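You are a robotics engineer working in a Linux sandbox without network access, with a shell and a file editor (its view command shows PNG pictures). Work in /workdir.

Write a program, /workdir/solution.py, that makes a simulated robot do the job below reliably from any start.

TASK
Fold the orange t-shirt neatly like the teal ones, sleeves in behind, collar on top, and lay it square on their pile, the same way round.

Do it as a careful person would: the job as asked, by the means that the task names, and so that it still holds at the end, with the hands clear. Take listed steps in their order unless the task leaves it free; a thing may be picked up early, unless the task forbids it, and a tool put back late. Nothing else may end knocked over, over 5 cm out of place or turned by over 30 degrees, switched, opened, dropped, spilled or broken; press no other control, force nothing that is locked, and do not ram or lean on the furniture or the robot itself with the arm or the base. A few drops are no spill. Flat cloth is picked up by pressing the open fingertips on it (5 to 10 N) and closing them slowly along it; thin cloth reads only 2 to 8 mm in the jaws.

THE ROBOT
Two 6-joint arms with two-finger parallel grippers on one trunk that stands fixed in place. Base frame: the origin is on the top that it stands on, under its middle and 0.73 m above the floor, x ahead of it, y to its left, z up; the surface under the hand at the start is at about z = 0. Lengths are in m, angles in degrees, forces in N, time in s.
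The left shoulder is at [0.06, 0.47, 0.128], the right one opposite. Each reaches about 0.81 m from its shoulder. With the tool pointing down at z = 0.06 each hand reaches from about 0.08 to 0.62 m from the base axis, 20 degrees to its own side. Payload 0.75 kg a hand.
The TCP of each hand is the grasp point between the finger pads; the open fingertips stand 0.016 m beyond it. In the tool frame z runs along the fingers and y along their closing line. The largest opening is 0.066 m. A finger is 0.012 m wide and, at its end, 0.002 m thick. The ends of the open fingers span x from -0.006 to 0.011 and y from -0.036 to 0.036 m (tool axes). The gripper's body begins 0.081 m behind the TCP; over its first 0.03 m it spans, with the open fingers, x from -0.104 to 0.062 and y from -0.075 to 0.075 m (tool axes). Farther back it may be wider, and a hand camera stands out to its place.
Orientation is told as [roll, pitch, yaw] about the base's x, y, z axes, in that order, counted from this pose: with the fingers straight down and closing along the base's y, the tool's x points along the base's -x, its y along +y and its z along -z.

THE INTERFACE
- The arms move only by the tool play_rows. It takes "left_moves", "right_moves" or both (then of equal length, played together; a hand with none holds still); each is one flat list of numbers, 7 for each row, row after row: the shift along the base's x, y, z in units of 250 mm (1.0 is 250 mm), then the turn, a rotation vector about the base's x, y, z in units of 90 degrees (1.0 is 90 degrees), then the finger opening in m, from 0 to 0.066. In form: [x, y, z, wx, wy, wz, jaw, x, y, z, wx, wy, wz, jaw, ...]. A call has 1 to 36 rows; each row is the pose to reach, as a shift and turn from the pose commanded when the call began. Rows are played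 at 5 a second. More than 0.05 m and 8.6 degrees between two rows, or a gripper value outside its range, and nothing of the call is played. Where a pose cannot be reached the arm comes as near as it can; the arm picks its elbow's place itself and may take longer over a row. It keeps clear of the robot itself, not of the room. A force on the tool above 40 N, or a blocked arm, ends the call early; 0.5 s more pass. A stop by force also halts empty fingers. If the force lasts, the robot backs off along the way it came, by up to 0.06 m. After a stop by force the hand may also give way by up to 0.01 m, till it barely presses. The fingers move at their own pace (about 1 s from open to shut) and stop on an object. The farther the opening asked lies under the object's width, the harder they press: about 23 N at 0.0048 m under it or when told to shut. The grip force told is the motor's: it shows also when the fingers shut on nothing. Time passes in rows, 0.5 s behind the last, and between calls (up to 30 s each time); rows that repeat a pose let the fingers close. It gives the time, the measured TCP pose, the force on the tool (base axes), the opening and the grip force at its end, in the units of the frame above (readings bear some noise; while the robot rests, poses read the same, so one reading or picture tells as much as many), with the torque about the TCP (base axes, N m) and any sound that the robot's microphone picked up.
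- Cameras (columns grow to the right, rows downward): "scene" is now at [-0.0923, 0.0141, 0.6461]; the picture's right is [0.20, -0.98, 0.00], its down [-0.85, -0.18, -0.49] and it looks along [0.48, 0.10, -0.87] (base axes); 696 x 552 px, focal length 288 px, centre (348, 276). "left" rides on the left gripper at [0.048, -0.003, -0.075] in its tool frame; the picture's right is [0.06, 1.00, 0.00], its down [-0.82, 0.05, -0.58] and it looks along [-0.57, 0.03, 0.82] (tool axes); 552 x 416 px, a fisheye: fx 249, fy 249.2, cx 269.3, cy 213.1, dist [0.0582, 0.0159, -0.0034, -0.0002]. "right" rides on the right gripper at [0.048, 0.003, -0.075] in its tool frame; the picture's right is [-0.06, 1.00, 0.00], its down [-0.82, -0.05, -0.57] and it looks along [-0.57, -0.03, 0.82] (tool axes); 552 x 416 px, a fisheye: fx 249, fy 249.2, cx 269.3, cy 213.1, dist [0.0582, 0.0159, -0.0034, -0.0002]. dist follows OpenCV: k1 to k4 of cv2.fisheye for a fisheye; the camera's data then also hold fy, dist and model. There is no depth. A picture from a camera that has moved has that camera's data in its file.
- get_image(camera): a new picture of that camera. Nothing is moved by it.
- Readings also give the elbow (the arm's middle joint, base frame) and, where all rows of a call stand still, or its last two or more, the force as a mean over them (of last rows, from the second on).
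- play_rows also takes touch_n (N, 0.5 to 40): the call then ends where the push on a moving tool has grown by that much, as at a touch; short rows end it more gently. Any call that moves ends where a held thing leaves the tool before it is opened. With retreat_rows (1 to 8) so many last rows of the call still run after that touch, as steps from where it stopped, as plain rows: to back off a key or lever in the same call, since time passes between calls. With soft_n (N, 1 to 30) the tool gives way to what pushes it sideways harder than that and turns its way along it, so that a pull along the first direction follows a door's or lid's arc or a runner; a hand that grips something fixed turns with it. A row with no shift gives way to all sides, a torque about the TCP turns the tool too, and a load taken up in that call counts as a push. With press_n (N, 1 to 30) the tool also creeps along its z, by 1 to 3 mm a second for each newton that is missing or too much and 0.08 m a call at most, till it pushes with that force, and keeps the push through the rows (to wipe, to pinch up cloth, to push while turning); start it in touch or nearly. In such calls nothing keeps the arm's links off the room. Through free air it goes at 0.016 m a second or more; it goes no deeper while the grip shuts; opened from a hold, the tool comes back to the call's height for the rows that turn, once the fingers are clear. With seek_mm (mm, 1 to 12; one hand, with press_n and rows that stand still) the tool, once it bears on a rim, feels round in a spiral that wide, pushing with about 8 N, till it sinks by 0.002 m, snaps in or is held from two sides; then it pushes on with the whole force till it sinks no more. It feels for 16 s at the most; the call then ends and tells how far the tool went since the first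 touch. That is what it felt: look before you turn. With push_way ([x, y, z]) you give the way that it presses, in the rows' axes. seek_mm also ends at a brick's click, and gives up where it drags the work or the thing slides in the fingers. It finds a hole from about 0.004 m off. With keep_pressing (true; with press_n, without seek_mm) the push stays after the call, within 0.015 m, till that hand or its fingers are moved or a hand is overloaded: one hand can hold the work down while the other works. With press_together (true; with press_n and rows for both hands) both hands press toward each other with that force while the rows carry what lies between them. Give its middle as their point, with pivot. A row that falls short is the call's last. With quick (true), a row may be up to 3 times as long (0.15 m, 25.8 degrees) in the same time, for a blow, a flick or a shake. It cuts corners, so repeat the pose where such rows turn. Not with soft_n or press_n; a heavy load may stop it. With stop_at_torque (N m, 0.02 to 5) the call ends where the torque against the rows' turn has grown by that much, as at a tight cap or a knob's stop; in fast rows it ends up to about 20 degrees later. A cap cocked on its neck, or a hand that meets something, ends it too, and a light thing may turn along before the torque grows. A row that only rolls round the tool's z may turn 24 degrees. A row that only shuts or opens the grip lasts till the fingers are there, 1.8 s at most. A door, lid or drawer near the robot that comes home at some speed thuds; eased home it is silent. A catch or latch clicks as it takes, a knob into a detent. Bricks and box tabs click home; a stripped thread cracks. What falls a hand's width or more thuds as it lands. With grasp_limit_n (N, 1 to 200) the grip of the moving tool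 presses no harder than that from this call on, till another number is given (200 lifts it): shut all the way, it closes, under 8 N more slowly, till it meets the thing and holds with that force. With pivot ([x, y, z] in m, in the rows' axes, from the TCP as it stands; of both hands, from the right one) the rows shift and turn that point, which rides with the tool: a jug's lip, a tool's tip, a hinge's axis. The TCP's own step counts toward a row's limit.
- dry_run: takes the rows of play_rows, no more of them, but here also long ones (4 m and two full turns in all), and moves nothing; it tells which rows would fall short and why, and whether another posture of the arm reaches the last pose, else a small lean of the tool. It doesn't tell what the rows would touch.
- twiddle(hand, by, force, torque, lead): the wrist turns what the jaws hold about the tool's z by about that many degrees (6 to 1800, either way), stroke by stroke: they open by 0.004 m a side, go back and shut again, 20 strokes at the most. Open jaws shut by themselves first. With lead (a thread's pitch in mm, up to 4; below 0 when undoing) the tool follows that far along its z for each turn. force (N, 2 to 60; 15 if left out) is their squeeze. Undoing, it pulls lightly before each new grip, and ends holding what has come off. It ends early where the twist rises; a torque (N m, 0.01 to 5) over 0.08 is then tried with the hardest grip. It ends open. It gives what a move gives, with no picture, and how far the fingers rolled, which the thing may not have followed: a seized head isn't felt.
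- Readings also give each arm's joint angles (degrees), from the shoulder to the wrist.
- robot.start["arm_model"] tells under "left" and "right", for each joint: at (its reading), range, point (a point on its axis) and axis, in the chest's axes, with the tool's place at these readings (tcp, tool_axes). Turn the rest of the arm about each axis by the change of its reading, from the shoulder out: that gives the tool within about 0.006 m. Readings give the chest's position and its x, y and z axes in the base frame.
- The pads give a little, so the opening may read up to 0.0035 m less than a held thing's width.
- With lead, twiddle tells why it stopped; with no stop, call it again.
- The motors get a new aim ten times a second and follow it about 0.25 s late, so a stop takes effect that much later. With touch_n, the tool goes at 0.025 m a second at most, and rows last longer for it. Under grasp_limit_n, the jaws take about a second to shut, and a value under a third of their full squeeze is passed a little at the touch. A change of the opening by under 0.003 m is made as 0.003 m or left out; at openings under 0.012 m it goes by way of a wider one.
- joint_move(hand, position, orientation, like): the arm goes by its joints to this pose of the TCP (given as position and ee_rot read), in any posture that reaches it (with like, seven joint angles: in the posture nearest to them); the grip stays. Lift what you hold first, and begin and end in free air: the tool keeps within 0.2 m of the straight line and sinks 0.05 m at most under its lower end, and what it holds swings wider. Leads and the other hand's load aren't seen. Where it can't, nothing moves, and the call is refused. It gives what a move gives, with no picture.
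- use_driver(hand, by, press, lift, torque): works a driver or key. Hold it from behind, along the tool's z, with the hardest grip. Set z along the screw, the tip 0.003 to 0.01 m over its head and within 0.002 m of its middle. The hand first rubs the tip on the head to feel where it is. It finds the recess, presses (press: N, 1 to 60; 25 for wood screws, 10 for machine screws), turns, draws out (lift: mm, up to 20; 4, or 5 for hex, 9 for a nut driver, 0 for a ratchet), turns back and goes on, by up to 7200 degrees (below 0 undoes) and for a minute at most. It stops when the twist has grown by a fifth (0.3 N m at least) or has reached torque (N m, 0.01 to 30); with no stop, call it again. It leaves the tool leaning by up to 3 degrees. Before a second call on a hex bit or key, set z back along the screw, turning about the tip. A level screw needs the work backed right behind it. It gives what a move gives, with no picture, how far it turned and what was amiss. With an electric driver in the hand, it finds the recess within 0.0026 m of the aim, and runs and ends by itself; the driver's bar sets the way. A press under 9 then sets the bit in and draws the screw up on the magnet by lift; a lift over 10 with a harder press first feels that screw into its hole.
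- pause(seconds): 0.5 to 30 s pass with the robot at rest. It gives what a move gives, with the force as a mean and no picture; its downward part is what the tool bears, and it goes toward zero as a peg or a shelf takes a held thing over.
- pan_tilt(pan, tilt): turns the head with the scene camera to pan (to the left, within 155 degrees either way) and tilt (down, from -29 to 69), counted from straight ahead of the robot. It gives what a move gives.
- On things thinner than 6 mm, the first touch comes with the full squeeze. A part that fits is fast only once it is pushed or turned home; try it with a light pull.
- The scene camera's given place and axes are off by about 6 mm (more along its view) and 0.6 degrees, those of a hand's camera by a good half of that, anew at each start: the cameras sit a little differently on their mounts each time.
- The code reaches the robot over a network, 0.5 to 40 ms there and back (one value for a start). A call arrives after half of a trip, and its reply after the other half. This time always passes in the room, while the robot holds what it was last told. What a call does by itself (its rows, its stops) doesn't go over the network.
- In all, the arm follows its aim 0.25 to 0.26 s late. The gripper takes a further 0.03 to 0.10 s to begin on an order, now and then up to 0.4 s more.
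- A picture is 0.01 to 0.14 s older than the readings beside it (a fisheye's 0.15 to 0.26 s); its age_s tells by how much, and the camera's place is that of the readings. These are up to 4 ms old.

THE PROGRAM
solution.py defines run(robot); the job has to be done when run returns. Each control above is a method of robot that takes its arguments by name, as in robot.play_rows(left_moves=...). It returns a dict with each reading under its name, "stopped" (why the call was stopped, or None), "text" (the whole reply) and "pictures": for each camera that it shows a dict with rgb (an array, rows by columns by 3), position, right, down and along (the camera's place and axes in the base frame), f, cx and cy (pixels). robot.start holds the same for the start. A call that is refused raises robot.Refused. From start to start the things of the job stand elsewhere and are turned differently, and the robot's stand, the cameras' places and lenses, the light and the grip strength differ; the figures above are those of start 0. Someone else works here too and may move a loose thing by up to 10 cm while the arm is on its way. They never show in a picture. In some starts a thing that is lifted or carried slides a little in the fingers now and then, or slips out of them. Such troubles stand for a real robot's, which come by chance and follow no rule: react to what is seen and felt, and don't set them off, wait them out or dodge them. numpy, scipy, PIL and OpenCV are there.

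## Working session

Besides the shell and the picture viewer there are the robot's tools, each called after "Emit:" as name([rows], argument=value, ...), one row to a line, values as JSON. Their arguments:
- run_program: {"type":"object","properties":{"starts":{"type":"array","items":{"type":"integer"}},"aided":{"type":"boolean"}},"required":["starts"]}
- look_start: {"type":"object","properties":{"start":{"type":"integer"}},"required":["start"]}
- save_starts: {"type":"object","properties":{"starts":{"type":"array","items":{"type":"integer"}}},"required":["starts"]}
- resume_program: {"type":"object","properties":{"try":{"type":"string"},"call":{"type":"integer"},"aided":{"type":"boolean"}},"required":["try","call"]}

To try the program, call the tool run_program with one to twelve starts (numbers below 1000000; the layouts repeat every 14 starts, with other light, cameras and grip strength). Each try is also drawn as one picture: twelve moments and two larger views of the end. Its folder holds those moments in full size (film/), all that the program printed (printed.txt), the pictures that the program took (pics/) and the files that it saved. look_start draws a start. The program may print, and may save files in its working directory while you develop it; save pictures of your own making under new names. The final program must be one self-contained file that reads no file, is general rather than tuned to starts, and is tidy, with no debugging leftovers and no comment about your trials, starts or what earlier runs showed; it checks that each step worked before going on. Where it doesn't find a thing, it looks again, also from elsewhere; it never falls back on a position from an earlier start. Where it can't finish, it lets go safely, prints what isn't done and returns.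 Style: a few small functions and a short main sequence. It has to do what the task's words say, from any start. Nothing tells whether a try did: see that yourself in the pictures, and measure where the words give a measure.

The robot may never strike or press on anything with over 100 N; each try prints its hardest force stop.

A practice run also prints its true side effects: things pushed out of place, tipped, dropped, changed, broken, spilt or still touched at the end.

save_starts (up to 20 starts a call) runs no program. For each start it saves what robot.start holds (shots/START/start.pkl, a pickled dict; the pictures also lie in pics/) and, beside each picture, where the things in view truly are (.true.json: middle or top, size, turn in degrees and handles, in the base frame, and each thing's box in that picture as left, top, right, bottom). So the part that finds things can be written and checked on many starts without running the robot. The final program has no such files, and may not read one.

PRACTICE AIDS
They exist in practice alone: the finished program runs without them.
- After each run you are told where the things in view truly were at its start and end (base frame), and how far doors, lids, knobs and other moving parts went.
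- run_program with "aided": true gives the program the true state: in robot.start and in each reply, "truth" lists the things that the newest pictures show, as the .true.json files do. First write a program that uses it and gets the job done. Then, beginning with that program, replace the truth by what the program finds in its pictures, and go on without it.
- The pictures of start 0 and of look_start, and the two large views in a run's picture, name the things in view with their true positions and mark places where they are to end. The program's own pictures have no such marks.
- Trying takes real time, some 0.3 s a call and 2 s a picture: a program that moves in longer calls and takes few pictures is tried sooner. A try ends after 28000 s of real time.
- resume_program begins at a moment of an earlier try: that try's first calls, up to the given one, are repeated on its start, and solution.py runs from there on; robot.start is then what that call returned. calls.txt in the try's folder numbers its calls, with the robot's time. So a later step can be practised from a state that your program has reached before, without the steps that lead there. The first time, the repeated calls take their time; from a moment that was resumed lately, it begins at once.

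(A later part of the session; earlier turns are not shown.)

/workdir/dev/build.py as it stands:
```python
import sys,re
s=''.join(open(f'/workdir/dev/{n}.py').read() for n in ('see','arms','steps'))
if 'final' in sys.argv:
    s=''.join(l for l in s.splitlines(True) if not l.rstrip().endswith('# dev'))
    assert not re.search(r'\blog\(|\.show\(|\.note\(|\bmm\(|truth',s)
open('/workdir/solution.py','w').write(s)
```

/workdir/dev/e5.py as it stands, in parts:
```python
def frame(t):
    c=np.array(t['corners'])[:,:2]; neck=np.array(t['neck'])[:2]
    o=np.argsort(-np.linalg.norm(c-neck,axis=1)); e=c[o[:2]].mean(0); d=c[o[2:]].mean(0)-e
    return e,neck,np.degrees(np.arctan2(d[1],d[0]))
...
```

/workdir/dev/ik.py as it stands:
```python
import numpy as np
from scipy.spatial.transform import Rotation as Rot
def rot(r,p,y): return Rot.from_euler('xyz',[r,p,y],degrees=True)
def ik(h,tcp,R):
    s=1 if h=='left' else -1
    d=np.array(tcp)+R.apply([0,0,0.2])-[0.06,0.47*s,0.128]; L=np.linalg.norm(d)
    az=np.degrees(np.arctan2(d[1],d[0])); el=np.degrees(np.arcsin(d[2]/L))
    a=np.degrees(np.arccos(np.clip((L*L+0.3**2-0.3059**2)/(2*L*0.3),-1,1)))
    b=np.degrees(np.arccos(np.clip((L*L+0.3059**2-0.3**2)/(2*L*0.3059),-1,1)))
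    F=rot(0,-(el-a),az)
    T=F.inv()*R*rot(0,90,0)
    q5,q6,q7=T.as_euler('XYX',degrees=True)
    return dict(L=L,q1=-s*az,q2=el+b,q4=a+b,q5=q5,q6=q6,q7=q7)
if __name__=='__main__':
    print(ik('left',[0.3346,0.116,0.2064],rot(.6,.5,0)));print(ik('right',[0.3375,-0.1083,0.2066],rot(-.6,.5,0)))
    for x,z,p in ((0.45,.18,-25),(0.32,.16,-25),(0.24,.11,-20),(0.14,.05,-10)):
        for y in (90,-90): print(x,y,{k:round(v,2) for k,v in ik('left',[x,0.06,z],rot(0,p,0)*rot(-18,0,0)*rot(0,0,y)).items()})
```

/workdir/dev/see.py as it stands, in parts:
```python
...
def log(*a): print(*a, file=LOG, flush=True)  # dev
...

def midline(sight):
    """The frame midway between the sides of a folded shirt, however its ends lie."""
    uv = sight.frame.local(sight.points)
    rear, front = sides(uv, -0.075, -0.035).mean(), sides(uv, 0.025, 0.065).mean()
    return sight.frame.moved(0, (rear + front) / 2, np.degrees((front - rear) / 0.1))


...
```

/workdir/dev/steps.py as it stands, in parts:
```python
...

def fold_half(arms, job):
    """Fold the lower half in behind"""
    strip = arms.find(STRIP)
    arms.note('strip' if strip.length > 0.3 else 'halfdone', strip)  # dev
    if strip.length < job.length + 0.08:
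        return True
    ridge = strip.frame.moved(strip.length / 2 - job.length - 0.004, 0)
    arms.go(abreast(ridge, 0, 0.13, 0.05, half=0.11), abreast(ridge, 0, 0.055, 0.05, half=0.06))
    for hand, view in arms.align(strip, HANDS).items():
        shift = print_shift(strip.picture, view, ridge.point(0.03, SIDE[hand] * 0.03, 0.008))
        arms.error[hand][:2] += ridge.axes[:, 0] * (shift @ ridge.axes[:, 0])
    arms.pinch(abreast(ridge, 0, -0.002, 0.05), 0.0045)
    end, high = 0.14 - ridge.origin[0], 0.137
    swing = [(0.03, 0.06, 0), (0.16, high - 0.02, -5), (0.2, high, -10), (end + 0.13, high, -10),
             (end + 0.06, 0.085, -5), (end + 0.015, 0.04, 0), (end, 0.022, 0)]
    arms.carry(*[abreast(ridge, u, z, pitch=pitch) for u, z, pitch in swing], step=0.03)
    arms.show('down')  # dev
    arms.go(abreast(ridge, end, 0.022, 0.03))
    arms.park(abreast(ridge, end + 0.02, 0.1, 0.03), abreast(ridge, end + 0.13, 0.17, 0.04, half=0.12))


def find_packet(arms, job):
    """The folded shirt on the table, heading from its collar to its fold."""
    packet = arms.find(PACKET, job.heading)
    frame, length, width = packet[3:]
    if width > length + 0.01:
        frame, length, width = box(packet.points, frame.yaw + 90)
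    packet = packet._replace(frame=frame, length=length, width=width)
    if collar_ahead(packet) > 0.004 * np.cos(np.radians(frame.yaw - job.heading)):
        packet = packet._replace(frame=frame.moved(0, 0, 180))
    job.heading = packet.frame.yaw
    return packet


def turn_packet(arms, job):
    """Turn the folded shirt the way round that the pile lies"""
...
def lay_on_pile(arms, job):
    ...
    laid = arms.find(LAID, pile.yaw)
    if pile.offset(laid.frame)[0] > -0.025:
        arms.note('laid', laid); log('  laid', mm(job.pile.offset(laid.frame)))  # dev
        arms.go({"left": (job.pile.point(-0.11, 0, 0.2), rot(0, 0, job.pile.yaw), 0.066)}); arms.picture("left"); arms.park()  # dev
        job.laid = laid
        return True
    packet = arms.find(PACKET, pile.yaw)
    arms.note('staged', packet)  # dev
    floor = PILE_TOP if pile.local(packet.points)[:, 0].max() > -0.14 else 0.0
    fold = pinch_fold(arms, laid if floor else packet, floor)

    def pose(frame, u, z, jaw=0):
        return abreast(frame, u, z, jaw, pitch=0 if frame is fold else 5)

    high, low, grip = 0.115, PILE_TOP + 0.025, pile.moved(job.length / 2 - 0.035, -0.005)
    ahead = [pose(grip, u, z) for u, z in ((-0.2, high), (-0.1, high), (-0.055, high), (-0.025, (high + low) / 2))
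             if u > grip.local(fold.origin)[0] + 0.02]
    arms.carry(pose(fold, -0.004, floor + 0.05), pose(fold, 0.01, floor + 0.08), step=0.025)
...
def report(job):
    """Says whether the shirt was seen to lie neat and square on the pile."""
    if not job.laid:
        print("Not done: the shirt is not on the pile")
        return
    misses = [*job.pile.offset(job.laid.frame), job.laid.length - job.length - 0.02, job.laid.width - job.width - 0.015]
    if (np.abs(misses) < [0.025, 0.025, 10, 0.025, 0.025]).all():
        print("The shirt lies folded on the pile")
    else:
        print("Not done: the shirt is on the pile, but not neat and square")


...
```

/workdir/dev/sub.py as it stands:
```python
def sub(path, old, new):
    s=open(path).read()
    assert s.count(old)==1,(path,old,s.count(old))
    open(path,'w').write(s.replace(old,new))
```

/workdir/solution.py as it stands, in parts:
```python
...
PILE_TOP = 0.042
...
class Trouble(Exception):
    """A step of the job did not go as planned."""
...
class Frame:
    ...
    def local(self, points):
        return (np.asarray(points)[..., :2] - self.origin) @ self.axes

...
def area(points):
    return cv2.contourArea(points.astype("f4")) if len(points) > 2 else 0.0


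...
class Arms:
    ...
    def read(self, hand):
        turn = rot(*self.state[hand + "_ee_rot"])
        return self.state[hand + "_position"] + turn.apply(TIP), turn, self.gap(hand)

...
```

```bash
cd /workdir && for d in runs/034* runs/035_start138 runs/035_start139; do echo == $d; grep -E "^see (work|staged|laid|held)|TROUBLE|^shut|  laid" $d/log.txt | tail -14 | cut -c1-170; done; cat dev/sub.py; cat dev/fake.py | head -60
```

```text
== runs/034_start118
see staged orange 115.9 [150, -126] 28.5 [235, 171] fill 0.911 collar -11
shut t=126.5 l tip=[217, -29, 4] aim=[218, -24, -2] rot=[-1.0, -34.4, -61.1] F=[0.7, -3.9, 3.8] gap=0.0055 gf=3.3
shut t=126.5 r tip=[271, -138, 7] aim=[272, -142, 4] rot=[-0.2, -33.8, 117.7] F=[0.6, 1.6, 5.6] gap=0.0067 gf=21.6
see held orange 130.9 [359, -5] 24.4 [234, 180] fill 0.865 collar 11
see held orange 132.2 [377, 8] 33.5 [223, 182] fill 0.867 collar 10
see laid orange 139.7 [390, 23] 35.7 [229, 178] fill 0.897 collar 0
  laid [8, -2, 2271]
== runs/035_start138
shut t=48.1 l tip=[281, 53, 7] aim=[280, 55, -3] rot=[-0.8, -34.2, -88.0] F=[0.6, -1.2, 8.5] gap=0.0075 gf=10.5
shut t=48.1 r tip=[288, -53, 14] aim=[288, -54, 6] rot=[1.0, -33.9, 91.6] F=[-0.4, 1.9, 8.7] gap=0.0075 gf=8.0
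see work teal 90.4 [381, -4] 31.9 [211, 180] fill 0.939 collar -6
see staged orange 90.4 [128, -151] 32.7 [213, 177] fill 0.918 collar -7
shut t=101.2 l tip=[177, -39, 4] aim=[181, -35, -7] rot=[-1.4, -34.3, -57.5] F=[-0.3, -0.8, 9.4] gap=0.0077 gf=13.2
shut t=101.2 r tip=[239, -144, 17] aim=[241, -143, 14] rot=[1.8, -33.9, 121.7] F=[2.7, 3.1, 3.4] gap=0.0075 gf=16.0
TROUBLE lay_on_pile injected: the held thing left the tool
see staged orange 112.1 [269, -79] 23.3 [238, 182] fill 0.898 collar -9
shut t=122.9 l tip=[314, 27, 46] aim=[317, 30, 39] rot=[-1.2, -34.2, -66.2] F=[-1.5, -0.6, 6.7] gap=0.0055 gf=16.7
shut t=122.9 r tip=[356, -86, 59] aim=[360, -87, 56] rot=[1.9, -34.2, 112.3] F=[-3.7, -0.4, 7.8] gap=0.0073 gf=19.3
see held orange 126.5 [370, -19] 28.2 [222, 181] fill 0.914 collar 2
see held orange 127.5 [376, -13] 28.5 [223, 183] fill 0.916 collar 4
see laid orange 135.0 [378, -7] 27.8 [210, 183] fill 0.95 collar 4
  laid [-4, -1, -4044]
== runs/035_start139
shut t=45.8 l tip=[284, 53, 12] aim=[284, 53, 6] rot=[-1.2, -33.8, -85.7] F=[-0.7, -0.2, 6.0] gap=0.0068 gf=11.4
shut t=45.8 r tip=[291, -48, 13] aim=[291, -50, 6] rot=[0.9, -34.2, 93.7] F=[1.4, 3.1, 7.0] gap=0.0066 gf=24.7
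see work teal 91.9 [396, -15] 29.8 [219, 187] fill 0.937 collar -3
see staged orange 91.9 [121, -159] 33.2 [218, 187] fill 0.931 collar -11
shut t=102.0 l tip=[181, -44, 12] aim=[182, -42, 4] rot=[-1.3, -34.2, -56.8] F=[0.2, -4.4, 6.8] gap=0.0064 gf=28.0
shut t=102.0 r tip=[232, -146, 18] aim=[235, -146, 14] rot=[1.8, -33.8, 122.4] F=[-0.1, 2.7, 3.7] gap=0.0066 gf=22.7
TROUBLE lay_on_pile injected: the held thing left the tool
see staged orange 117.6 [336, -87] 37.5 [233, 198] fill 0.902 collar -12
shut t=127.5 l tip=[356, 36, 52] aim=[358, 37, 46] rot=[-0.9, -34.0, -52.5] F=[0.5, -1.7, 5.7] gap=0.0066 gf=6.5
shut t=127.5 r tip=[418, -78, 60] aim=[420, -77, 58] rot=[2.0, -34.4, 126.9] F=[-7.4, -4.1, 5.0] gap=0.0062 gf=27.2
see held orange 130.5 [394, -20] 30.9 [242, 191] fill 0.892 collar 14
see held orange 131.3 [392, -22] 29.1 [233, 191] fill 0.917 collar 10
see laid orange 138.4 [397, -17] 32.4 [227, 194] fill 0.931 collar 6
  laid [0, -2, 2582]
def sub(path, old, new):
    s=open(path).read()
    assert s.count(old)==1,(path,old,s.count(old))
    open(path,'w').write(s.replace(old,new))
import pickle,json,sys,os,numpy as np,cv2
sys.path.insert(0,'/workdir/dev')
from ik import ik,rot,Rot
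src=open('/workdir/solution.py').read()
os.chdir('/tmp')
class Fake:
    class Refused(Exception): pass
    def __init__(s,k):
        s.start=pickle.load(open(f'/workdir/shots/{k}/start.pkl','rb')); s.start['truth']=json.load(open(f'/workdir/shots/{k}/pics/000_scene.true.json'))['things']; s.t=0
        s.st=dict(s.start); s.P={h:(np.array(s.start[h+'_position']),rot(*s.start[h+'_ee_rot'])) for h in ('left','right')}; s.st['truth']=[]
    def pts(s,h,p,R):
        B=np.array([[x,y,z] for x in np.linspace(-0.104,0.075,6) for y in np.linspace(-0.075,0.075,5) for z in (-0.081,-0.111)]+[[0,0,-0.15],[0,0,-0.2]])
        return p+R.apply(B*[-1,1,-1])
    def play_rows(s,**k):
        hs=[h for h in ('left','right') if h+'_moves' in k]; M={h:np.array(k[h+'_moves']).reshape(-1,7) for h in hs}; n=len(M[hs[0]]); P0=dict(s.P); bad={}
        assert n<=36
        for i in range(n):
            for h in hs:
                m=M[h][i]; p=P0[h][0]+m[:3]*.25; R=Rot.from_rotvec(m[3:6]*np.pi/2)*P0[h][1]
                a=np.degrees((R*s.P[h][1].inv()).magnitude()); b=np.linalg.norm(p-s.P[h][0]); s.P[h]=(p,R)
                if a>8.6 or b>0.05: bad['long'+h]=(i,round(a,1),round(b,4))
                q=ik(h,p,R)
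                if q['L']>0.598 or abs(q['q7'])>168 or q['q6']>123 or q['q6']<12 or abs(q['q5'])>100 or q['q4']>150: bad['ik'+h]=(i,p.round(2).tolist(),{a:round(float(b),2) for a,b in q.items()})
                if np.hypot(p[0]-0.06,abs(p[1])-0.47)<0.185: bad['base'+h]=(i,p.round(3).tolist())
                B=s.pts(h,p,R); dm=np.hypot(B[:,0],B[:,1]).min()
                if dm<0.04: bad['mast'+h]=(i,round(dm,3))
                s.st[h+'_position']=p.tolist(); s.st[h+'_ee_rot']=R.as_euler('xyz',degrees=True).tolist(); s.st[h+'_finger_gap']=max(m[6],0.007); s.st[h+'_ft_force']=[0,0,10]
            a,b=[s.pts(h,*s.P[h]) for h in ('left','right')]; d=np.linalg.norm(a[:,None]-b[None],axis=-1).min()
            if d<0.028 and d<bad.get('hands',(0,1))[1]: bad['hands']=(i,round(d,3))
        if bad: print('  t',round(s.t,1),[f.name for f in __import__('traceback').extract_stack()[2:-3]],bad)
        s.t+=n*.2+.5; s.st['t']=round(s.t,1)
        return s.st
    def get_image(s,camera): return dict(pictures=s.start['pictures'])
    def pan_tilt(s,**k): return s.st
def poly(F,P):
    P=np.array([F.point(u,v)[:2] for u,v in P]); Q=np.roll(P,-1,0)
    return np.vstack([np.linspace(a,b,int(np.linalg.norm(a-b)/0.002),endpoint=False) for a,b in zip(P,Q)])
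def shape(L,vl,vr):
    def half(v): return [(-L/2,v),(L/2-0.025,v),(L/2,0.055)] if v<0.12 else [(-L/2,v),(0.05,v),(0.03,0.21),(0.12,0.25),(L/2-0.025,0.093),(L/2,0.055)]
    return half(vl)+[(L/2-0.018,0)]+[(u,-v) for u,v in half(vr)[::-1]]
if __name__=='__main__':
  for k in map(int,sys.argv[1:]):
    G={};exec(src,G);f=Fake(k);Fr=G['Frame']; T=f.start['truth']; t=max(T[1:3],key=lambda t:t['centre'][2]); f.st['text']=''; f.st['stopped']=None
    y0=T[0]['centre'][1]
    W=dict(teal=poly(Fr(t['centre'][:2],t['yaw']+90),shape(.215,.092,.092)),orange=poly(Fr([0.285,y0],1.9),shape(.45,.166,.166)))
    G['outline']=lambda pic,th:W[th.colour]
    G['match_view']=lambda *a:None
    pk=G['Arms'].park
    def park(a,*v):
        pk(a,*v); fr=sys._getframe(1); n=fr.f_code.co_name; L=fr.f_locals
        if n=='fold_side': W.update(orange=poly(Fr([0.285,max(y0+0.02,0.02)],1.9),shape(.45,.087,.166 if L['side']>0 else .087)))
        if n=='fold_half': W.update(orange=poly(Fr([0.25,0.02],1.9),shape(.23,.095,.095)))
        if n=='turn_packet': W.update(orange=poly(L['goal'].moved(0,0,180),shape(.23,.095,.095)))
        if n=='push_pile': W[L['sight'].thing.colour]=poly(L['frames'][-1].moved(0,0,180),shape(.215,.092,.092))
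        if n=='lay_on_pile': W.update(orange=W['teal'])
    G['Arms'].park=park
    G['run'](f);print(k,round(f.t)); os.system('grep -E "TROUBLE|  home " log.txt | tail -1')
```

```bash
cd /workdir && cp dev/steps.py dev/steps_035.py && cp solution.py dev/inject_035.py && python3 - <<'E'
import sys; sys.path.insert(0,'dev')
from sub import sub
P='dev/steps.py'
sub(P,'''def fold_half(arms, job):
''','''def check_folded(packet, job):
    """Objects to a folded shirt that is far from the size and the square shape of the teal ones."""
    misses = packet.length - job.length - 0.012, packet.width - job.width - 0.006
    if np.abs(misses).max() > 0.038 or area(packet.points) < 0.835 * packet.length * packet.width:
        raise Trouble("the shirt has not come out like the teal ones")


def fold_half(arms, job):
''')
sub(P,'''    if strip.length < job.length + 0.08:
        return True
''','''    if strip.length < job.length + 0.08:
        check_folded(strip, job)
        return True
''')
sub(P,'''    job.heading = packet.frame.yaw
    return packet
''','''    job.heading = packet.frame.yaw
    check_folded(packet, job)
    return packet
''')
sub(P,'''    floor = PILE_TOP if pile.local(packet.points)[:, 0].max() > -0.14 else 0.0
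''','''    floor = PILE_TOP if pile.local(packet.points)[:, 0].max() > -0.06 else 0.0
    if not floor and not turn_packet(arms, job):
        return False
''')
E
python3 dev/build.py && python3 dev/fake.py 0 2 && grep -n "def find_packet" -A14 dev/steps.py
```

```text
  home [-1, 0, 0] clearance 0
  home [-17, 0, 0] clearance 16
The shirt lies folded on the pile
0 130
The shirt lies folded on the pile
2 130
105:def find_packet(arms, job):
106-    """The folded shirt on the table, heading from its collar to its fold."""
107-    packet = arms.find(PACKET, job.heading)
108-    frame, length, width = packet[3:]
109-    if width > length + 0.01:
110-        frame, length, width = box(packet.points, frame.yaw + 90)
111-    packet = packet._replace(frame=frame, length=length, width=width)
112-    if collar_ahead(packet) > 0.004 * np.cos(np.radians(frame.yaw - job.heading)):
113-        packet = packet._replace(frame=frame.moved(0, 0, 180))
114-    job.heading = packet.frame.yaw
115-    check_folded(packet, job)
116-    return packet
117-
118-
119-def turn_packet(arms, job):
```

```bash
cd /workdir && python3 dev/build.py && sed -n '/^PLAN=/,$p' dev/inject_035.py > dev/inject_tail.py && (echo; echo; cat dev/inject_tail.py) >> solution.py && python3 -c "import ast;ast.parse(open('solution.py').read())"
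```

```text
(no output)
```

Emit:
run_program(starts=[137,135,132], aided=true)

```text
start 137: the program ran to its end; ended at 196 s after 145 calls; force stops 0; side effects: none; picture: runs/036_start137/film.png
truly, at the start (base frame, m): orange t-shirt middle [0.291, 0.0, 0.002], its own corners (two of the hem, then the upper outer ends) [[0.054, 0.159, 0.002], [0.065, -0.174, 0.002], [0.415, -0.248, 0.003], [0.397, 0.256, 0.003]], the middle of its top edge [0.494, 0.007, 0.002], 100% lying open; folded teal t-shirt middle [0.365, 0.432, 0.031], turned 73.0 degrees; folded teal t-shirt middle [0.366, 0.427, 0.01], turned 70.0 degrees
truly, at the end (base frame, m): orange t-shirt middle [0.389, 0.417, 0.054], its own corners (two of the hem, then the upper outer ends) [[0.281, 0.429, 0.052], [0.299, 0.492, 0.053], [0.358, 0.408, 0.055], [0.365, 0.423, 0.047]], the middle of its top edge [0.298, 0.462, 0.048], 26% lying open; folded teal t-shirt middle [0.378, 0.429, 0.031], turned 64.0 degrees; folded teal t-shirt middle [0.381, 0.424, 0.01], turned 65.0 degrees
plan ('lay_on_pile', 1, 2, 'left')
trouble lay_on_pile injected: the held thing left the tool
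The shirt lies folded on the pile

start 135: the program ran to its end; ended at 188 s after 133 calls; force stops 0; side effects: none; picture: runs/036_start135/film.png
truly, at the start (base frame, m): orange t-shirt middle [0.291, 0.0, 0.002], its own corners (two of the hem, then the upper outer ends) [[0.054, 0.159, 0.002], [0.065, -0.174, 0.002], [0.415, -0.248, 0.003], [0.397, 0.256, 0.003]], the middle of its top edge [0.494, 0.007, 0.002], 100% lying open; folded teal t-shirt middle [0.312, 0.388, 0.031], turned 84.0 degrees; folded teal t-shirt middle [0.314, 0.391, 0.01], turned 81.0 degrees
truly, at the end (base frame, m): orange t-shirt middle [0.349, 0.382, 0.058], its own corners (two of the hem, then the upper outer ends) [[0.422, 0.349, 0.043], [0.353, 0.456, 0.044], [0.274, 0.353, 0.047], [0.315, 0.399, 0.063]], the middle of its top edge [0.228, 0.387, 0.043], 26% lying open; folded teal t-shirt middle [0.324, 0.387, 0.031], turned 81.0 degrees; folded teal t-shirt middle [0.323, 0.393, 0.01], turned 80.0 degrees
plan ('fold_half', 0, 9, 'right')
trouble fold_half injected: the held thing left the tool
trouble lay_on_pile the fingers did not get hold of the cloth
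The shirt lies folded on the pile

start 132: the program ran to its end; ended at 146 s after 90 calls; force stops 0; side effects: crew shirt is still touched; picture: runs/036_start132/film.png
truly, at the start (base frame, m): orange t-shirt middle [0.291, 0.0, 0.002], its own corners (two of the hem, then the upper outer ends) [[0.054, 0.159, 0.002], [0.065, -0.174, 0.002], [0.415, -0.248, 0.003], [0.397, 0.256, 0.003]], the middle of its top edge [0.494, 0.007, 0.002], 100% lying open; folded teal t-shirt middle [0.298, 0.426, 0.031], turned 104.0 degrees; folded teal t-shirt middle [0.299, 0.417, 0.01], turned 101.0 degrees
truly, at the end (base frame, m): orange t-shirt middle [0.269, -0.08, 0.009], its own corners (two of the hem, then the upper outer ends) [[0.047, 0.007, 0.009], [0.087, -0.138, 0.024], [0.424, -0.147, 0.014], [0.352, -0.035, 0.001]], the middle of its top edge [0.459, -0.081, 0.002], 55% lying open; folded teal t-shirt middle [0.298, 0.426, 0.031], turned 104.0 degrees; folded teal t-shirt middle [0.299, 0.417, 0.01], turned 101.0 degrees
plan ('fold_side', 0, 7, 'left')
trouble fold_side injected: the held thing left the tool
Not done: Fold a side and its sleeve in behind (it did not come out right)
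Not done: the shirt is not on the pile
```

```bash
cd /workdir && grep -c "Slippery" solution.py; for s in 137 135 132; do echo "=== $s"; grep -E "^see|TROUBLE|!!|INJECT|beyond" runs/036_start$s/log.txt | cut -c1-150; done
```

```text
2
=== 137
see home teal 1.2 [373, 430] -17.3 [213, 187] fill 0.937 collar -8
see side orange 1.2 [291, -3] 2.3 [454, 337] fill 1.063 collar 12
  beyond 172
see sidedone orange 20.9 [289, 0] 1.9 [449, 244] fill 1.034 collar -14
  beyond -5
see side orange 20.9 [289, 0] 1.9 [449, 244] fill 1.034 collar -15
  beyond 163
see sidedone orange 37.9 [290, -4] 2.8 [444, 168] fill 0.978 collar 17
  beyond 6
see strip orange 37.9 [288, -4] 2.7 [440, 167] fill 0.973 collar 17
see halfdone orange 57.8 [230, -3] 3.1 [219, 181] fill 0.922 collar 15
see packet orange 57.8 [225, -3] -176.8 [210, 177] fill 0.92 collar -13
see packet orange 75.5 [127, -149] 29.7 [224, 175] fill 0.897 collar -12
see push teal 75.5 [373, 429] -17.1 [213, 187] fill 0.938 collar -8
see work teal 89.7 [370, -25] 25.7 [215, 186] fill 0.933 collar -5
see packet orange 89.7 [127, -149] 29.7 [224, 175] fill 0.897 collar -13
see packet orange 99.0 [105, -151] 34.2 [226, 177] fill 0.893 collar -13
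see staged orange 99.0 [105, -151] 34.2 [226, 177] fill 0.893 collar -13
see packet orange 99.0 [105, -151] 34.4 [226, 177] fill 0.893 collar -13
INJECT 2 of 14
   !! 119.1 injected: the held thing left the tool []
TROUBLE lay_on_pile injected: the held thing left the tool
see staged orange 125.7 [189, -123] 28.6 [232, 176] fill 0.911 collar -8
see packet orange 125.7 [189, -123] 28.6 [233, 176] fill 0.912 collar -8
see staged orange 135.6 [101, -158] 28.7 [227, 176] fill 0.911 collar -10
see packet orange 135.6 [101, -158] 28.9 [226, 176] fill 0.912 collar -10
see held orange 157.3 [350, -36] 33.5 [214, 176] fill 0.945 collar -2
see held orange 158.4 [362, -31] 31.7 [211, 179] fill 0.942 collar -1
see laid orange 165.6 [378, -26] 29.4 [219, 177] fill 0.953 collar 4
see back orange 170.1 [378, -26] 29.4 [219, 177] fill 0.954 collar 4
see mid orange 183.3 [349, 153] 2.2 [219, 178] fill 0.952 collar 1
see end orange 195.7 [393, 421] -21.0 [221, 180] fill 0.921 collar 2
=== 135
see home teal 1.6 [304, 383] -6.0 [208, 179] fill 0.951 collar -6
see side orange 1.6 [274, 0] 2.3 [443, 333] fill 1.06 collar 10
  beyond 171
see sidedone orange 20.1 [278, 1] 2.2 [440, 245] fill 1.012 collar -15
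  beyond 3
see side orange 20.1 [278, 2] 2.2 [440, 245] fill 1.011 collar -15
  beyond 161
see sidedone orange 37.3 [277, 4] 3.0 [438, 170] fill 0.966 collar 15
  beyond 12
see strip orange 37.3 [275, 4] 3.0 [433, 168] fill 0.969 collar 15
INJECT 9 of 24
   !! 50.3 injected: the held thing left the tool []
TROUBLE fold_half injected: the held thing left the tool
see halfdone orange 59.1 [375, 23] 7.1 [225, 187] fill 0.924 collar 13
see packet orange 59.1 [367, 24] -172.6 [212, 181] fill 0.928 collar -13
see packet orange 76.9 [124, -154] 27.7 [231, 176] fill 0.928 collar -4
see push teal 76.9 [304, 384] -6.1 [208, 180] fill 0.947 collar -6
see work teal 90.9 [404, 9] 34.7 [212, 181] fill 0.937 collar -5
see packet orange 90.9 [124, -154] 27.7 [231, 176] fill 0.928 collar -5
see staged orange 90.9 [124, -154] 27.6 [231, 176] fill 0.927 collar -4
see packet orange 90.9 [124, -154] 27.7 [231, 176] fill 0.928 collar -5
TROUBLE lay_on_pile the fingers did not get hold of the cloth
see staged orange 119.5 [131, -149] 31.5 [213, 176] fill 0.938 collar -6
see packet orange 119.5 [131, -149] 31.5 [213, 177] fill 0.934 collar -7
see held orange 146.9 [386, -4] 35.5 [217, 185] fill 0.879 collar -3
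see held orange 148.1 [397, 1] 40.3 [212, 186] fill 0.87 collar -6
see laid orange 156.1 [412, 12] 39.8 [221, 179] fill 0.879 collar 0
see back orange 160.2 [412, 12] 40.2 [221, 179] fill 0.882 collar 1
see mid orange 174.4 [334, 159] 24.6 [222, 184] fill 0.885 collar -1
see end orange 188.2 [322, 383] 0.3 [220, 190] fill 0.892 collar -4
=== 132
see home teal 1.4 [307, 421] 14.4 [208, 178] fill 0.933 collar -4
see side orange 1.4 [293, 1] 2.3 [444, 331] fill 1.06 collar 11
  beyond 170
INJECT 7 of 20
   !! 13.8 injected: the held thing left the tool []
TROUBLE fold_side injected: the held thing left the tool
see side orange 21.0 [265, -41] -8.7 [429, 245] fill 0.903 collar -8
  beyond 58
see sidedone orange 50.8 [274, -6] -3.2 [428, 204] fill 1.002 collar -1
  beyond 13
see side orange 50.8 [274, -6] -3.2 [428, 204] fill 1.001 collar -1
  beyond 86
see side orange 69.6 [284, -2] -1.1 [432, 201] fill 0.968 collar -18
  beyond 50
see side orange 91.5 [281, -6] -2.0 [436, 201] fill 0.964 collar -13
  beyond 52
see side orange 109.6 [268, -25] 0.8 [442, 225] fill 0.91 collar -9
  beyond 64
see side orange 127.6 [271, -37] 1.7 [439, 201] fill 0.933 collar 18
  beyond 38
```

View /workdir/runs/036_start132/film.png

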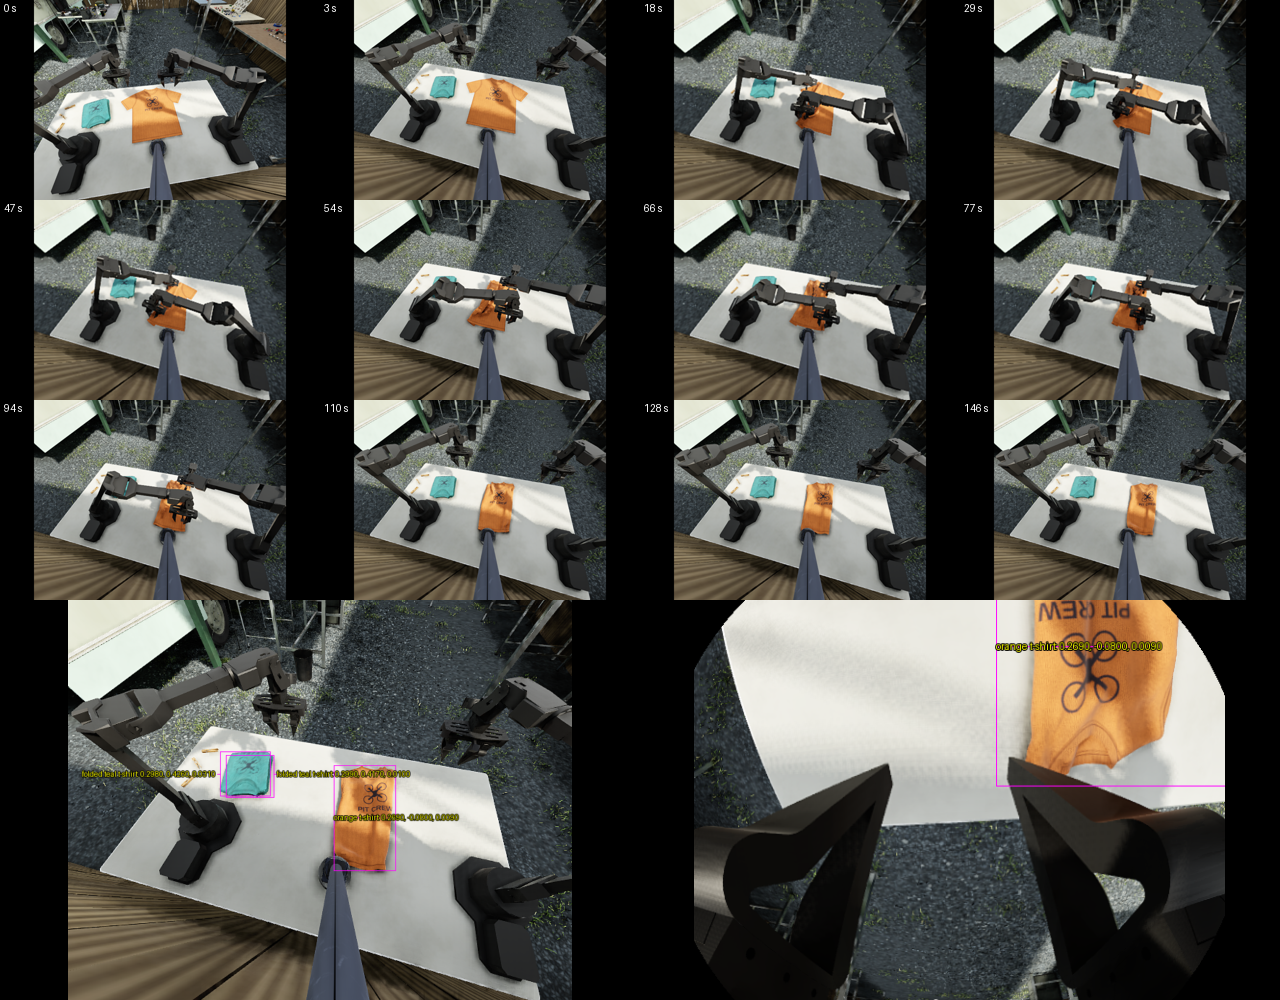

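View /workdir/runs/036_start135/film.png

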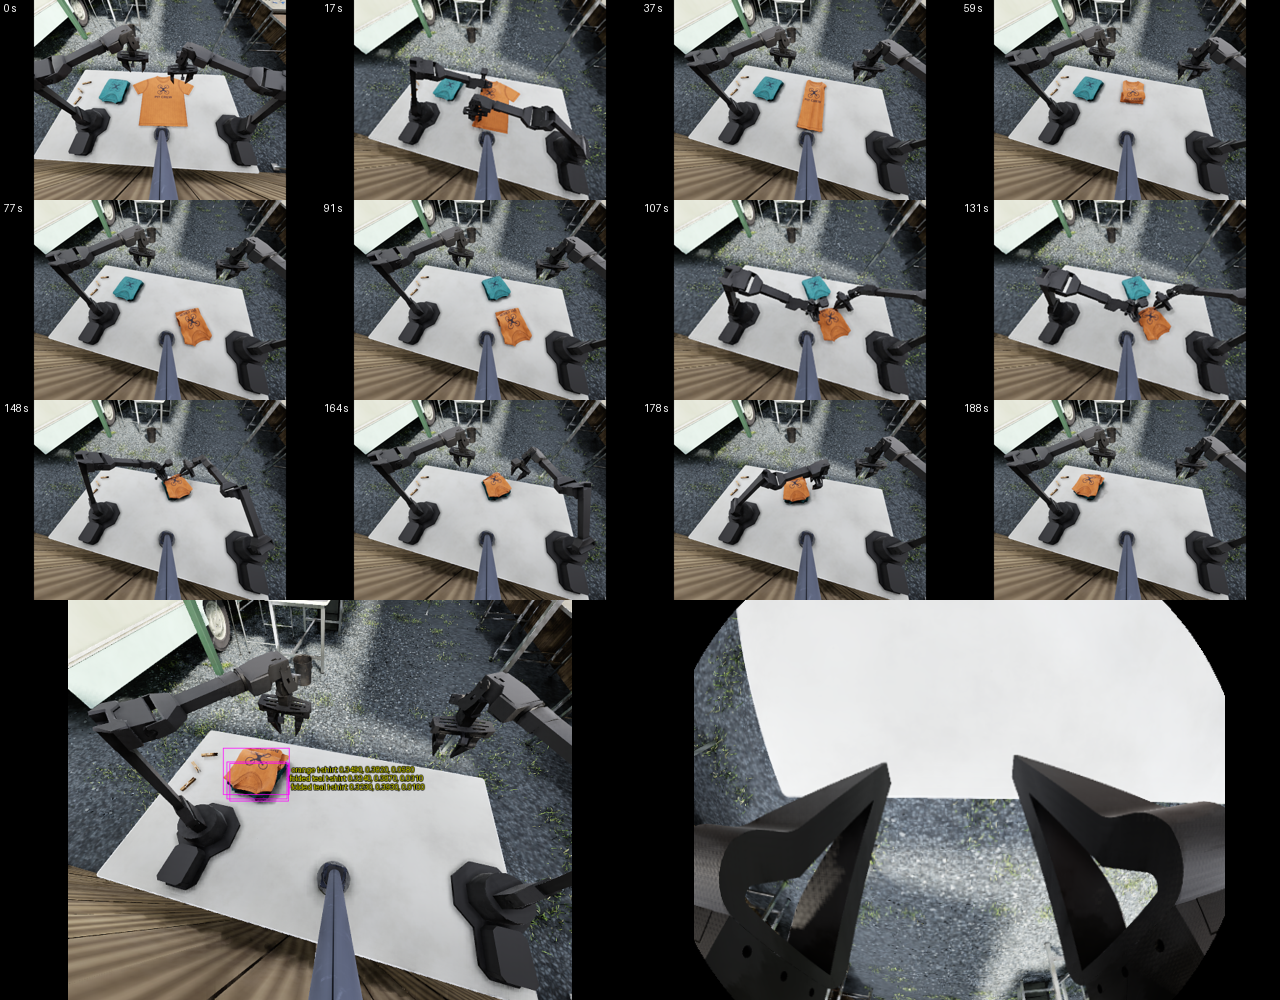

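```bash
cd /workdir && python3 - <<'E'
import glob,re,numpy as np
rows=[]
for d in sorted(glob.glob('runs/0*')):
    n=int(d.split('/')[1][:3])
    if n<18: continue
    try: L=open(d+'/log.txt').read().splitlines()
    except: continue
    for l in L:
        if l.startswith('see laid'):
            m=re.search(r'\] [-0-9.]+ \[(\d+), (\d+)\] fill ([0-9.]+)',l); rows.append((float(m[3]),d[5:],m[1],m[2]))
rows.sort(); print(len(rows)); [print(r) for r in rows[:14]]; print(np.percentile([r[0] for r in rows],[25,50,75,100]))
E
```

```text
66
(0.831, '035_start132', '321', '175')
(0.863, '023_start106', '241', '186')
(0.867, '033_start137', '232', '198')
(0.879, '036_start135', '221', '179')
(0.882, '018_start86', '228', '197')
(0.886, '018_start85', '234', '173')
(0.892, '023_start112', '221', '182')
(0.894, '025_start117', '229', '185')
(0.896, '033_start132', '229', '190')
(0.897, '034_start118', '229', '178')
(0.901, '023_start113', '238', '198')
(0.902, '018_start79', '224', '186')
(0.902, '023_start109', '232', '192')
(0.903, '020_start93', '227', '184')
[0.90625 0.915   0.929   0.957  ]
```

```bash
cd /workdir && python3 - <<'E'
import sys; sys.path.insert(0,'dev')
from sub import sub
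sub('dev/see.py','''def midline(sight):
''','''def squareness(sight):
    """The share of its rectangle that an outline fills."""
    return area(sight.points) / (sight.length * sight.width)


def midline(sight):
''')
P='dev/steps.py'
sub(P,"area(packet.points) < 0.835 * packet.length * packet.width:","squareness(packet) < 0.835:")
sub(P,"[0.025, 0.025, 10, 0.025, 0.025]).all():","[0.025, 0.025, 10, 0.025, 0.025]).all() and squareness(job.laid) > 0.88:")
E
python3 dev/build.py && python3 dev/fake.py 0 2 && python3 dev/build.py final && cp solution.py dev/final_037.py && grep -cE "Slippery|INJECT|# dev|open\(|truth" solution.py; awk 'length>120{print FILENAME": "FNR}' solution.py; python3 -m pyflakes solution.py 2>&1 | head; python3 -c "import solution; print('imports ok')"; wc -l solution.py
```

```text
  home [-1, 0, 0] clearance 0
  home [-17, 0, 0] clearance 16
The shirt lies folded on the pile
0 130
The shirt lies folded on the pile
2 130
0
python3.13: No module named pyflakes
imports ok
675 solution.py
```

Emit:
run_program(starts=[145,146,147,148,149,150,151,152,153,154,155,156], aided=false)

```text
start 145: the program ran to its end; ended at 143 s after 90 calls; force stops 0; side effects: none; picture: runs/037_start145/film.png
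truly, at the start (base frame, m): orange t-shirt middle [0.291, 0.0, 0.002], its own corners (two of the hem, then the upper outer ends) [[0.054, 0.159, 0.002], [0.065, -0.174, 0.002], [0.415, -0.248, 0.003], [0.397, 0.256, 0.003]], the middle of its top edge [0.494, 0.007, 0.002], 100% lying open; folded teal t-shirt middle [0.33, 0.392, 0.031], turned 101.0 degrees; folded teal t-shirt middle [0.331, 0.382, 0.01], turned 99.0 degrees
truly, at the end (base frame, m): orange t-shirt middle [0.357, 0.388, 0.053], its own corners (two of the hem, then the upper outer ends) [[0.27, 0.354, 0.049], [0.256, 0.391, 0.052], [0.332, 0.367, 0.061], [0.35, 0.333, 0.068]], the middle of its top edge [0.244, 0.391, 0.049], 27% lying open; folded teal t-shirt middle [0.351, 0.391, 0.031], turned 97.0 degrees; folded teal t-shirt middle [0.347, 0.384, 0.01], turned 100.0 degrees
The shirt lies folded on the pile

start 146: the program ran to its end; ended at 151 s after 93 calls; force stops 0; side effects: none; picture: runs/037_start146/film.png
truly, at the start (base frame, m): orange t-shirt middle [0.291, 0.0, 0.002], its own corners (two of the hem, then the upper outer ends) [[0.054, 0.159, 0.002], [0.065, -0.174, 0.002], [0.415, -0.248, 0.003], [0.397, 0.256, 0.003]], the middle of its top edge [0.494, 0.007, 0.002], 100% lying open; folded teal t-shirt middle [0.298, 0.426, 0.031], turned 104.0 degrees; folded teal t-shirt middle [0.299, 0.417, 0.01], turned 101.0 degrees
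truly, at the end (base frame, m): orange t-shirt middle [0.329, 0.43, 0.053], its own corners (two of the hem, then the upper outer ends) [[0.242, 0.396, 0.049], [0.225, 0.439, 0.052], [0.309, 0.376, 0.055], [0.304, 0.411, 0.062]], the middle of its top edge [0.219, 0.414, 0.046], 27% lying open; folded teal t-shirt middle [0.319, 0.429, 0.031], turned 100.0 degrees; folded teal t-shirt middle [0.319, 0.422, 0.01], turned 102.0 degrees
The shirt lies folded on the pile

start 147: the program ran to its end; ended at 147 s after 97 calls; force stops 0; side effects: none; picture: runs/037_start147/film.png
truly, at the start (base frame, m): orange t-shirt middle [0.291, 0.0, 0.002], its own corners (two of the hem, then the upper outer ends) [[0.054, 0.159, 0.002], [0.065, -0.174, 0.002], [0.415, -0.248, 0.003], [0.397, 0.256, 0.003]], the middle of its top edge [0.494, 0.007, 0.002], 100% lying open; folded teal t-shirt middle [0.286, 0.418, 0.031], turned 90.0 degrees; folded teal t-shirt middle [0.287, 0.416, 0.01], turned 88.0 degrees
truly, at the end (base frame, m): orange t-shirt middle [0.32, 0.406, 0.052], its own corners (two of the hem, then the upper outer ends) [[0.215, 0.376, 0.051], [0.219, 0.436, 0.054], [0.281, 0.376, 0.055], [0.292, 0.405, 0.058]], the middle of its top edge [0.214, 0.416, 0.052], 27% lying open; folded teal t-shirt middle [0.31, 0.412, 0.031], turned 86.0 degrees; folded teal t-shirt middle [0.309, 0.412, 0.01], turned 87.0 degrees
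The shirt lies folded on the pile

start 148: the program ran to its end; ended at 147 s after 91 calls; force stops 0; side effects: none; picture: runs/037_start148/film.png
truly, at the start (base frame, m): orange t-shirt middle [0.291, 0.0, 0.002], its own corners (two of the hem, then the upper outer ends) [[0.054, 0.159, 0.002], [0.065, -0.174, 0.002], [0.415, -0.248, 0.003], [0.397, 0.256, 0.003]], the middle of its top edge [0.494, 0.007, 0.002], 100% lying open; folded teal t-shirt middle [0.354, 0.435, 0.031], turned 86.0 degrees; folded teal t-shirt middle [0.355, 0.435, 0.01], turned 84.0 degrees
truly, at the end (base frame, m): orange t-shirt middle [0.377, 0.408, 0.054], its own corners (two of the hem, then the upper outer ends) [[0.269, 0.407, 0.051], [0.284, 0.456, 0.052], [0.354, 0.391, 0.054], [0.405, 0.37, 0.064]], the middle of its top edge [0.267, 0.425, 0.051], 25% lying open; folded teal t-shirt middle [0.361, 0.424, 0.031], turned 81.0 degrees; folded teal t-shirt middle [0.363, 0.429, 0.01], turned 83.0 degrees
The shirt lies folded on the pile

start 149: the program ran to its end; ended at 140 s after 90 calls; force stops 0; side effects: none; picture: runs/037_start149/film.png
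truly, at the start (base frame, m): orange t-shirt middle [0.291, 0.0, 0.002], its own corners (two of the hem, then the upper outer ends) [[0.054, 0.159, 0.002], [0.065, -0.174, 0.002], [0.415, -0.248, 0.003], [0.397, 0.256, 0.003]], the middle of its top edge [0.494, 0.007, 0.002], 100% lying open; folded teal t-shirt middle [0.312, 0.388, 0.031], turned 84.0 degrees; folded teal t-shirt middle [0.314, 0.391, 0.01], turned 81.0 degrees
truly, at the end (base frame, m): orange t-shirt middle [0.338, 0.381, 0.053], its own corners (two of the hem, then the upper outer ends) [[0.245, 0.363, 0.051], [0.236, 0.419, 0.05], [0.295, 0.336, 0.055], [0.285, 0.431, 0.051]], the middle of its top edge [0.238, 0.417, 0.053], 28% lying open; folded teal t-shirt middle [0.32, 0.388, 0.031], turned 81.0 degrees; folded teal t-shirt middle [0.318, 0.392, 0.01], turned 81.0 degrees
The shirt lies folded on the pile

start 150: the program ran to its end; ended at 152 s after 93 calls; force stops 0; side effects: none; picture: runs/037_start150/film.png
truly, at the start (base frame, m): orange t-shirt middle [0.291, 0.0, 0.002], its own corners (two of the hem, then the upper outer ends) [[0.054, 0.159, 0.002], [0.065, -0.174, 0.002], [0.415, -0.248, 0.003], [0.397, 0.256, 0.003]], the middle of its top edge [0.494, 0.007, 0.002], 100% lying open; folded teal t-shirt middle [0.342, 0.417, 0.031], turned 98.0 degrees; folded teal t-shirt middle [0.342, 0.409, 0.01], turned 95.0 degrees
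truly, at the end (base frame, m): orange t-shirt middle [0.346, 0.416, 0.053], its own corners (two of the hem, then the upper outer ends) [[0.26, 0.362, 0.051], [0.245, 0.416, 0.052], [0.323, 0.399, 0.051], [0.295, 0.474, 0.049]], the middle of its top edge [0.232, 0.417, 0.05], 28% lying open; folded teal t-shirt middle [0.333, 0.411, 0.031], turned 95.0 degrees; folded teal t-shirt middle [0.331, 0.402, 0.01], turned 98.0 degrees
The shirt lies folded on the pile

start 151: the program ran to its end; ended at 146 s after 98 calls; force stops 0; side effects: none; picture: runs/037_start151/film.png
truly, at the start (base frame, m): orange t-shirt middle [0.291, 0.0, 0.002], its own corners (two of the hem, then the upper outer ends) [[0.054, 0.159, 0.002], [0.065, -0.174, 0.002], [0.415, -0.248, 0.003], [0.397, 0.256, 0.003]], the middle of its top edge [0.494, 0.007, 0.002], 100% lying open; folded teal t-shirt middle [0.365, 0.432, 0.031], turned 73.0 degrees; folded teal t-shirt middle [0.366, 0.427, 0.01], turned 70.0 degrees
truly, at the end (base frame, m): orange t-shirt middle [0.389, 0.417, 0.053], its own corners (two of the hem, then the upper outer ends) [[0.28, 0.441, 0.048], [0.326, 0.51, 0.052], [0.334, 0.421, 0.053], [0.374, 0.475, 0.051]], the middle of its top edge [0.289, 0.458, 0.049], 28% lying open; folded teal t-shirt middle [0.383, 0.421, 0.031], turned 64.0 degrees; folded teal t-shirt middle [0.383, 0.418, 0.01], turned 65.0 degrees
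The shirt lies folded on the pile

start 152: the program ran to its end; ended at 146 s after 92 calls; force stops 0; side effects: none; picture: runs/037_start152/film.png
truly, at the start (base frame, m): orange t-shirt middle [0.291, 0.0, 0.002], its own corners (two of the hem, then the upper outer ends) [[0.054, 0.159, 0.002], [0.065, -0.174, 0.002], [0.415, -0.248, 0.003], [0.397, 0.256, 0.003]], the middle of its top edge [0.494, 0.007, 0.002], 100% lying open; folded teal t-shirt middle [0.311, 0.4, 0.031], turned 72.0 degrees; folded teal t-shirt middle [0.313, 0.395, 0.01], turned 70.0 degrees
truly, at the end (base frame, m): orange t-shirt middle [0.337, 0.372, 0.054], its own corners (two of the hem, then the upper outer ends) [[0.237, 0.372, 0.05], [0.248, 0.422, 0.052], [0.315, 0.381, 0.047], [0.338, 0.445, 0.055]], the middle of its top edge [0.242, 0.437, 0.051], 27% lying open; folded teal t-shirt middle [0.328, 0.377, 0.031], turned 68.0 degrees; folded teal t-shirt middle [0.327, 0.375, 0.01], turned 68.0 degrees
The shirt lies folded on the pile

start 153: the program ran to its end; ended at 136 s after 90 calls; force stops 0; side effects: none; picture: runs/037_start153/film.png
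truly, at the start (base frame, m): orange t-shirt middle [0.291, 0.0, 0.002], its own corners (two of the hem, then the upper outer ends) [[0.054, 0.159, 0.002], [0.065, -0.174, 0.002], [0.415, -0.248, 0.003], [0.397, 0.256, 0.003]], the middle of its top edge [0.494, 0.007, 0.002], 100% lying open; folded teal t-shirt middle [0.356, 0.444, 0.031], turned 73.0 degrees; folded teal t-shirt middle [0.358, 0.44, 0.01], turned 70.0 degrees
truly, at the end (base frame, m): orange t-shirt middle [0.385, 0.423, 0.052], its own corners (two of the hem, then the upper outer ends) [[0.278, 0.448, 0.05], [0.305, 0.503, 0.052], [0.349, 0.412, 0.054], [0.375, 0.483, 0.051]], the middle of its top edge [0.293, 0.477, 0.05], 27% lying open; folded teal t-shirt middle [0.374, 0.432, 0.031], turned 65.0 degrees; folded teal t-shirt middle [0.378, 0.427, 0.01], turned 65.0 degrees
The shirt lies folded on the pile

start 154: the program ran to its end; ended at 144 s after 90 calls; force stops 0; side effects: none; picture: runs/037_start154/film.png
truly, at the start (base frame, m): orange t-shirt middle [0.291, 0.0, 0.002], its own corners (two of the hem, then the upper outer ends) [[0.054, 0.159, 0.002], [0.065, -0.174, 0.002], [0.415, -0.248, 0.003], [0.397, 0.256, 0.003]], the middle of its top edge [0.494, 0.007, 0.002], 100% lying open; folded teal t-shirt middle [0.311, 0.426, 0.031], turned 71.0 degrees; folded teal t-shirt middle [0.313, 0.42, 0.01], turned 69.0 degrees
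truly, at the end (base frame, m): orange t-shirt middle [0.331, 0.419, 0.052], its own corners (two of the hem, then the upper outer ends) [[0.231, 0.417, 0.051], [0.248, 0.479, 0.052], [0.275, 0.407, 0.057], [0.306, 0.482, 0.051]], the middle of its top edge [0.232, 0.467, 0.048], 28% lying open; folded teal t-shirt middle [0.32, 0.429, 0.031], turned 69.0 degrees; folded teal t-shirt middle [0.316, 0.426, 0.01], turned 69.0 degrees
The shirt lies folded on the pile

start 155: the program ran to its end; ended at 143 s after 91 calls; force stops 0; side effects: none; picture: runs/037_start155/film.png
truly, at the start (base frame, m): orange t-shirt middle [0.291, 0.0, 0.002], its own corners (two of the hem, then the upper outer ends) [[0.054, 0.159, 0.002], [0.065, -0.174, 0.002], [0.415, -0.248, 0.003], [0.397, 0.256, 0.003]], the middle of its top edge [0.494, 0.007, 0.002], 100% lying open; folded teal t-shirt middle [0.305, 0.4, 0.031], turned 111.0 degrees; folded teal t-shirt middle [0.307, 0.396, 0.01], turned 108.0 degrees
truly, at the end (base frame, m): orange t-shirt middle [0.352, 0.404, 0.054], its own corners (two of the hem, then the upper outer ends) [[0.267, 0.368, 0.051], [0.262, 0.454, 0.05], [0.305, 0.35, 0.055], [0.309, 0.399, 0.059]], the middle of its top edge [0.239, 0.385, 0.043], 27% lying open; folded teal t-shirt middle [0.33, 0.41, 0.031], turned 100.0 degrees; folded teal t-shirt middle [0.329, 0.402, 0.01], turned 101.0 degrees
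The shirt lies folded on the pile

start 156: the program ran to its end; ended at 142 s after 92 calls; force stops 0; side effects: none; picture: runs/037_start156/film.png
truly, at the start (base frame, m): orange t-shirt middle [0.291, 0.0, 0.002], its own corners (two of the hem, then the upper outer ends) [[0.054, 0.159, 0.002], [0.065, -0.174, 0.002], [0.415, -0.248, 0.003], [0.397, 0.256, 0.003]], the middle of its top edge [0.494, 0.007, 0.002], 100% lying open; folded teal t-shirt middle [0.283, 0.381, 0.031], turned 84.0 degrees; folded teal t-shirt middle [0.285, 0.383, 0.01], turned 81.0 degrees
truly, at the end (base frame, m): orange t-shirt middle [0.314, 0.373, 0.053], its own corners (two of the hem, then the upper outer ends) [[0.206, 0.355, 0.052], [0.214, 0.421, 0.052], [0.262, 0.34, 0.055], [0.299, 0.371, 0.061]], the middle of its top edge [0.211, 0.395, 0.05], 27% lying open; folded teal t-shirt middle [0.303, 0.376, 0.031], turned 80.0 degrees; folded teal t-shirt middle [0.299, 0.38, 0.01], turned 82.0 degrees
The shirt lies folded on the pile
```

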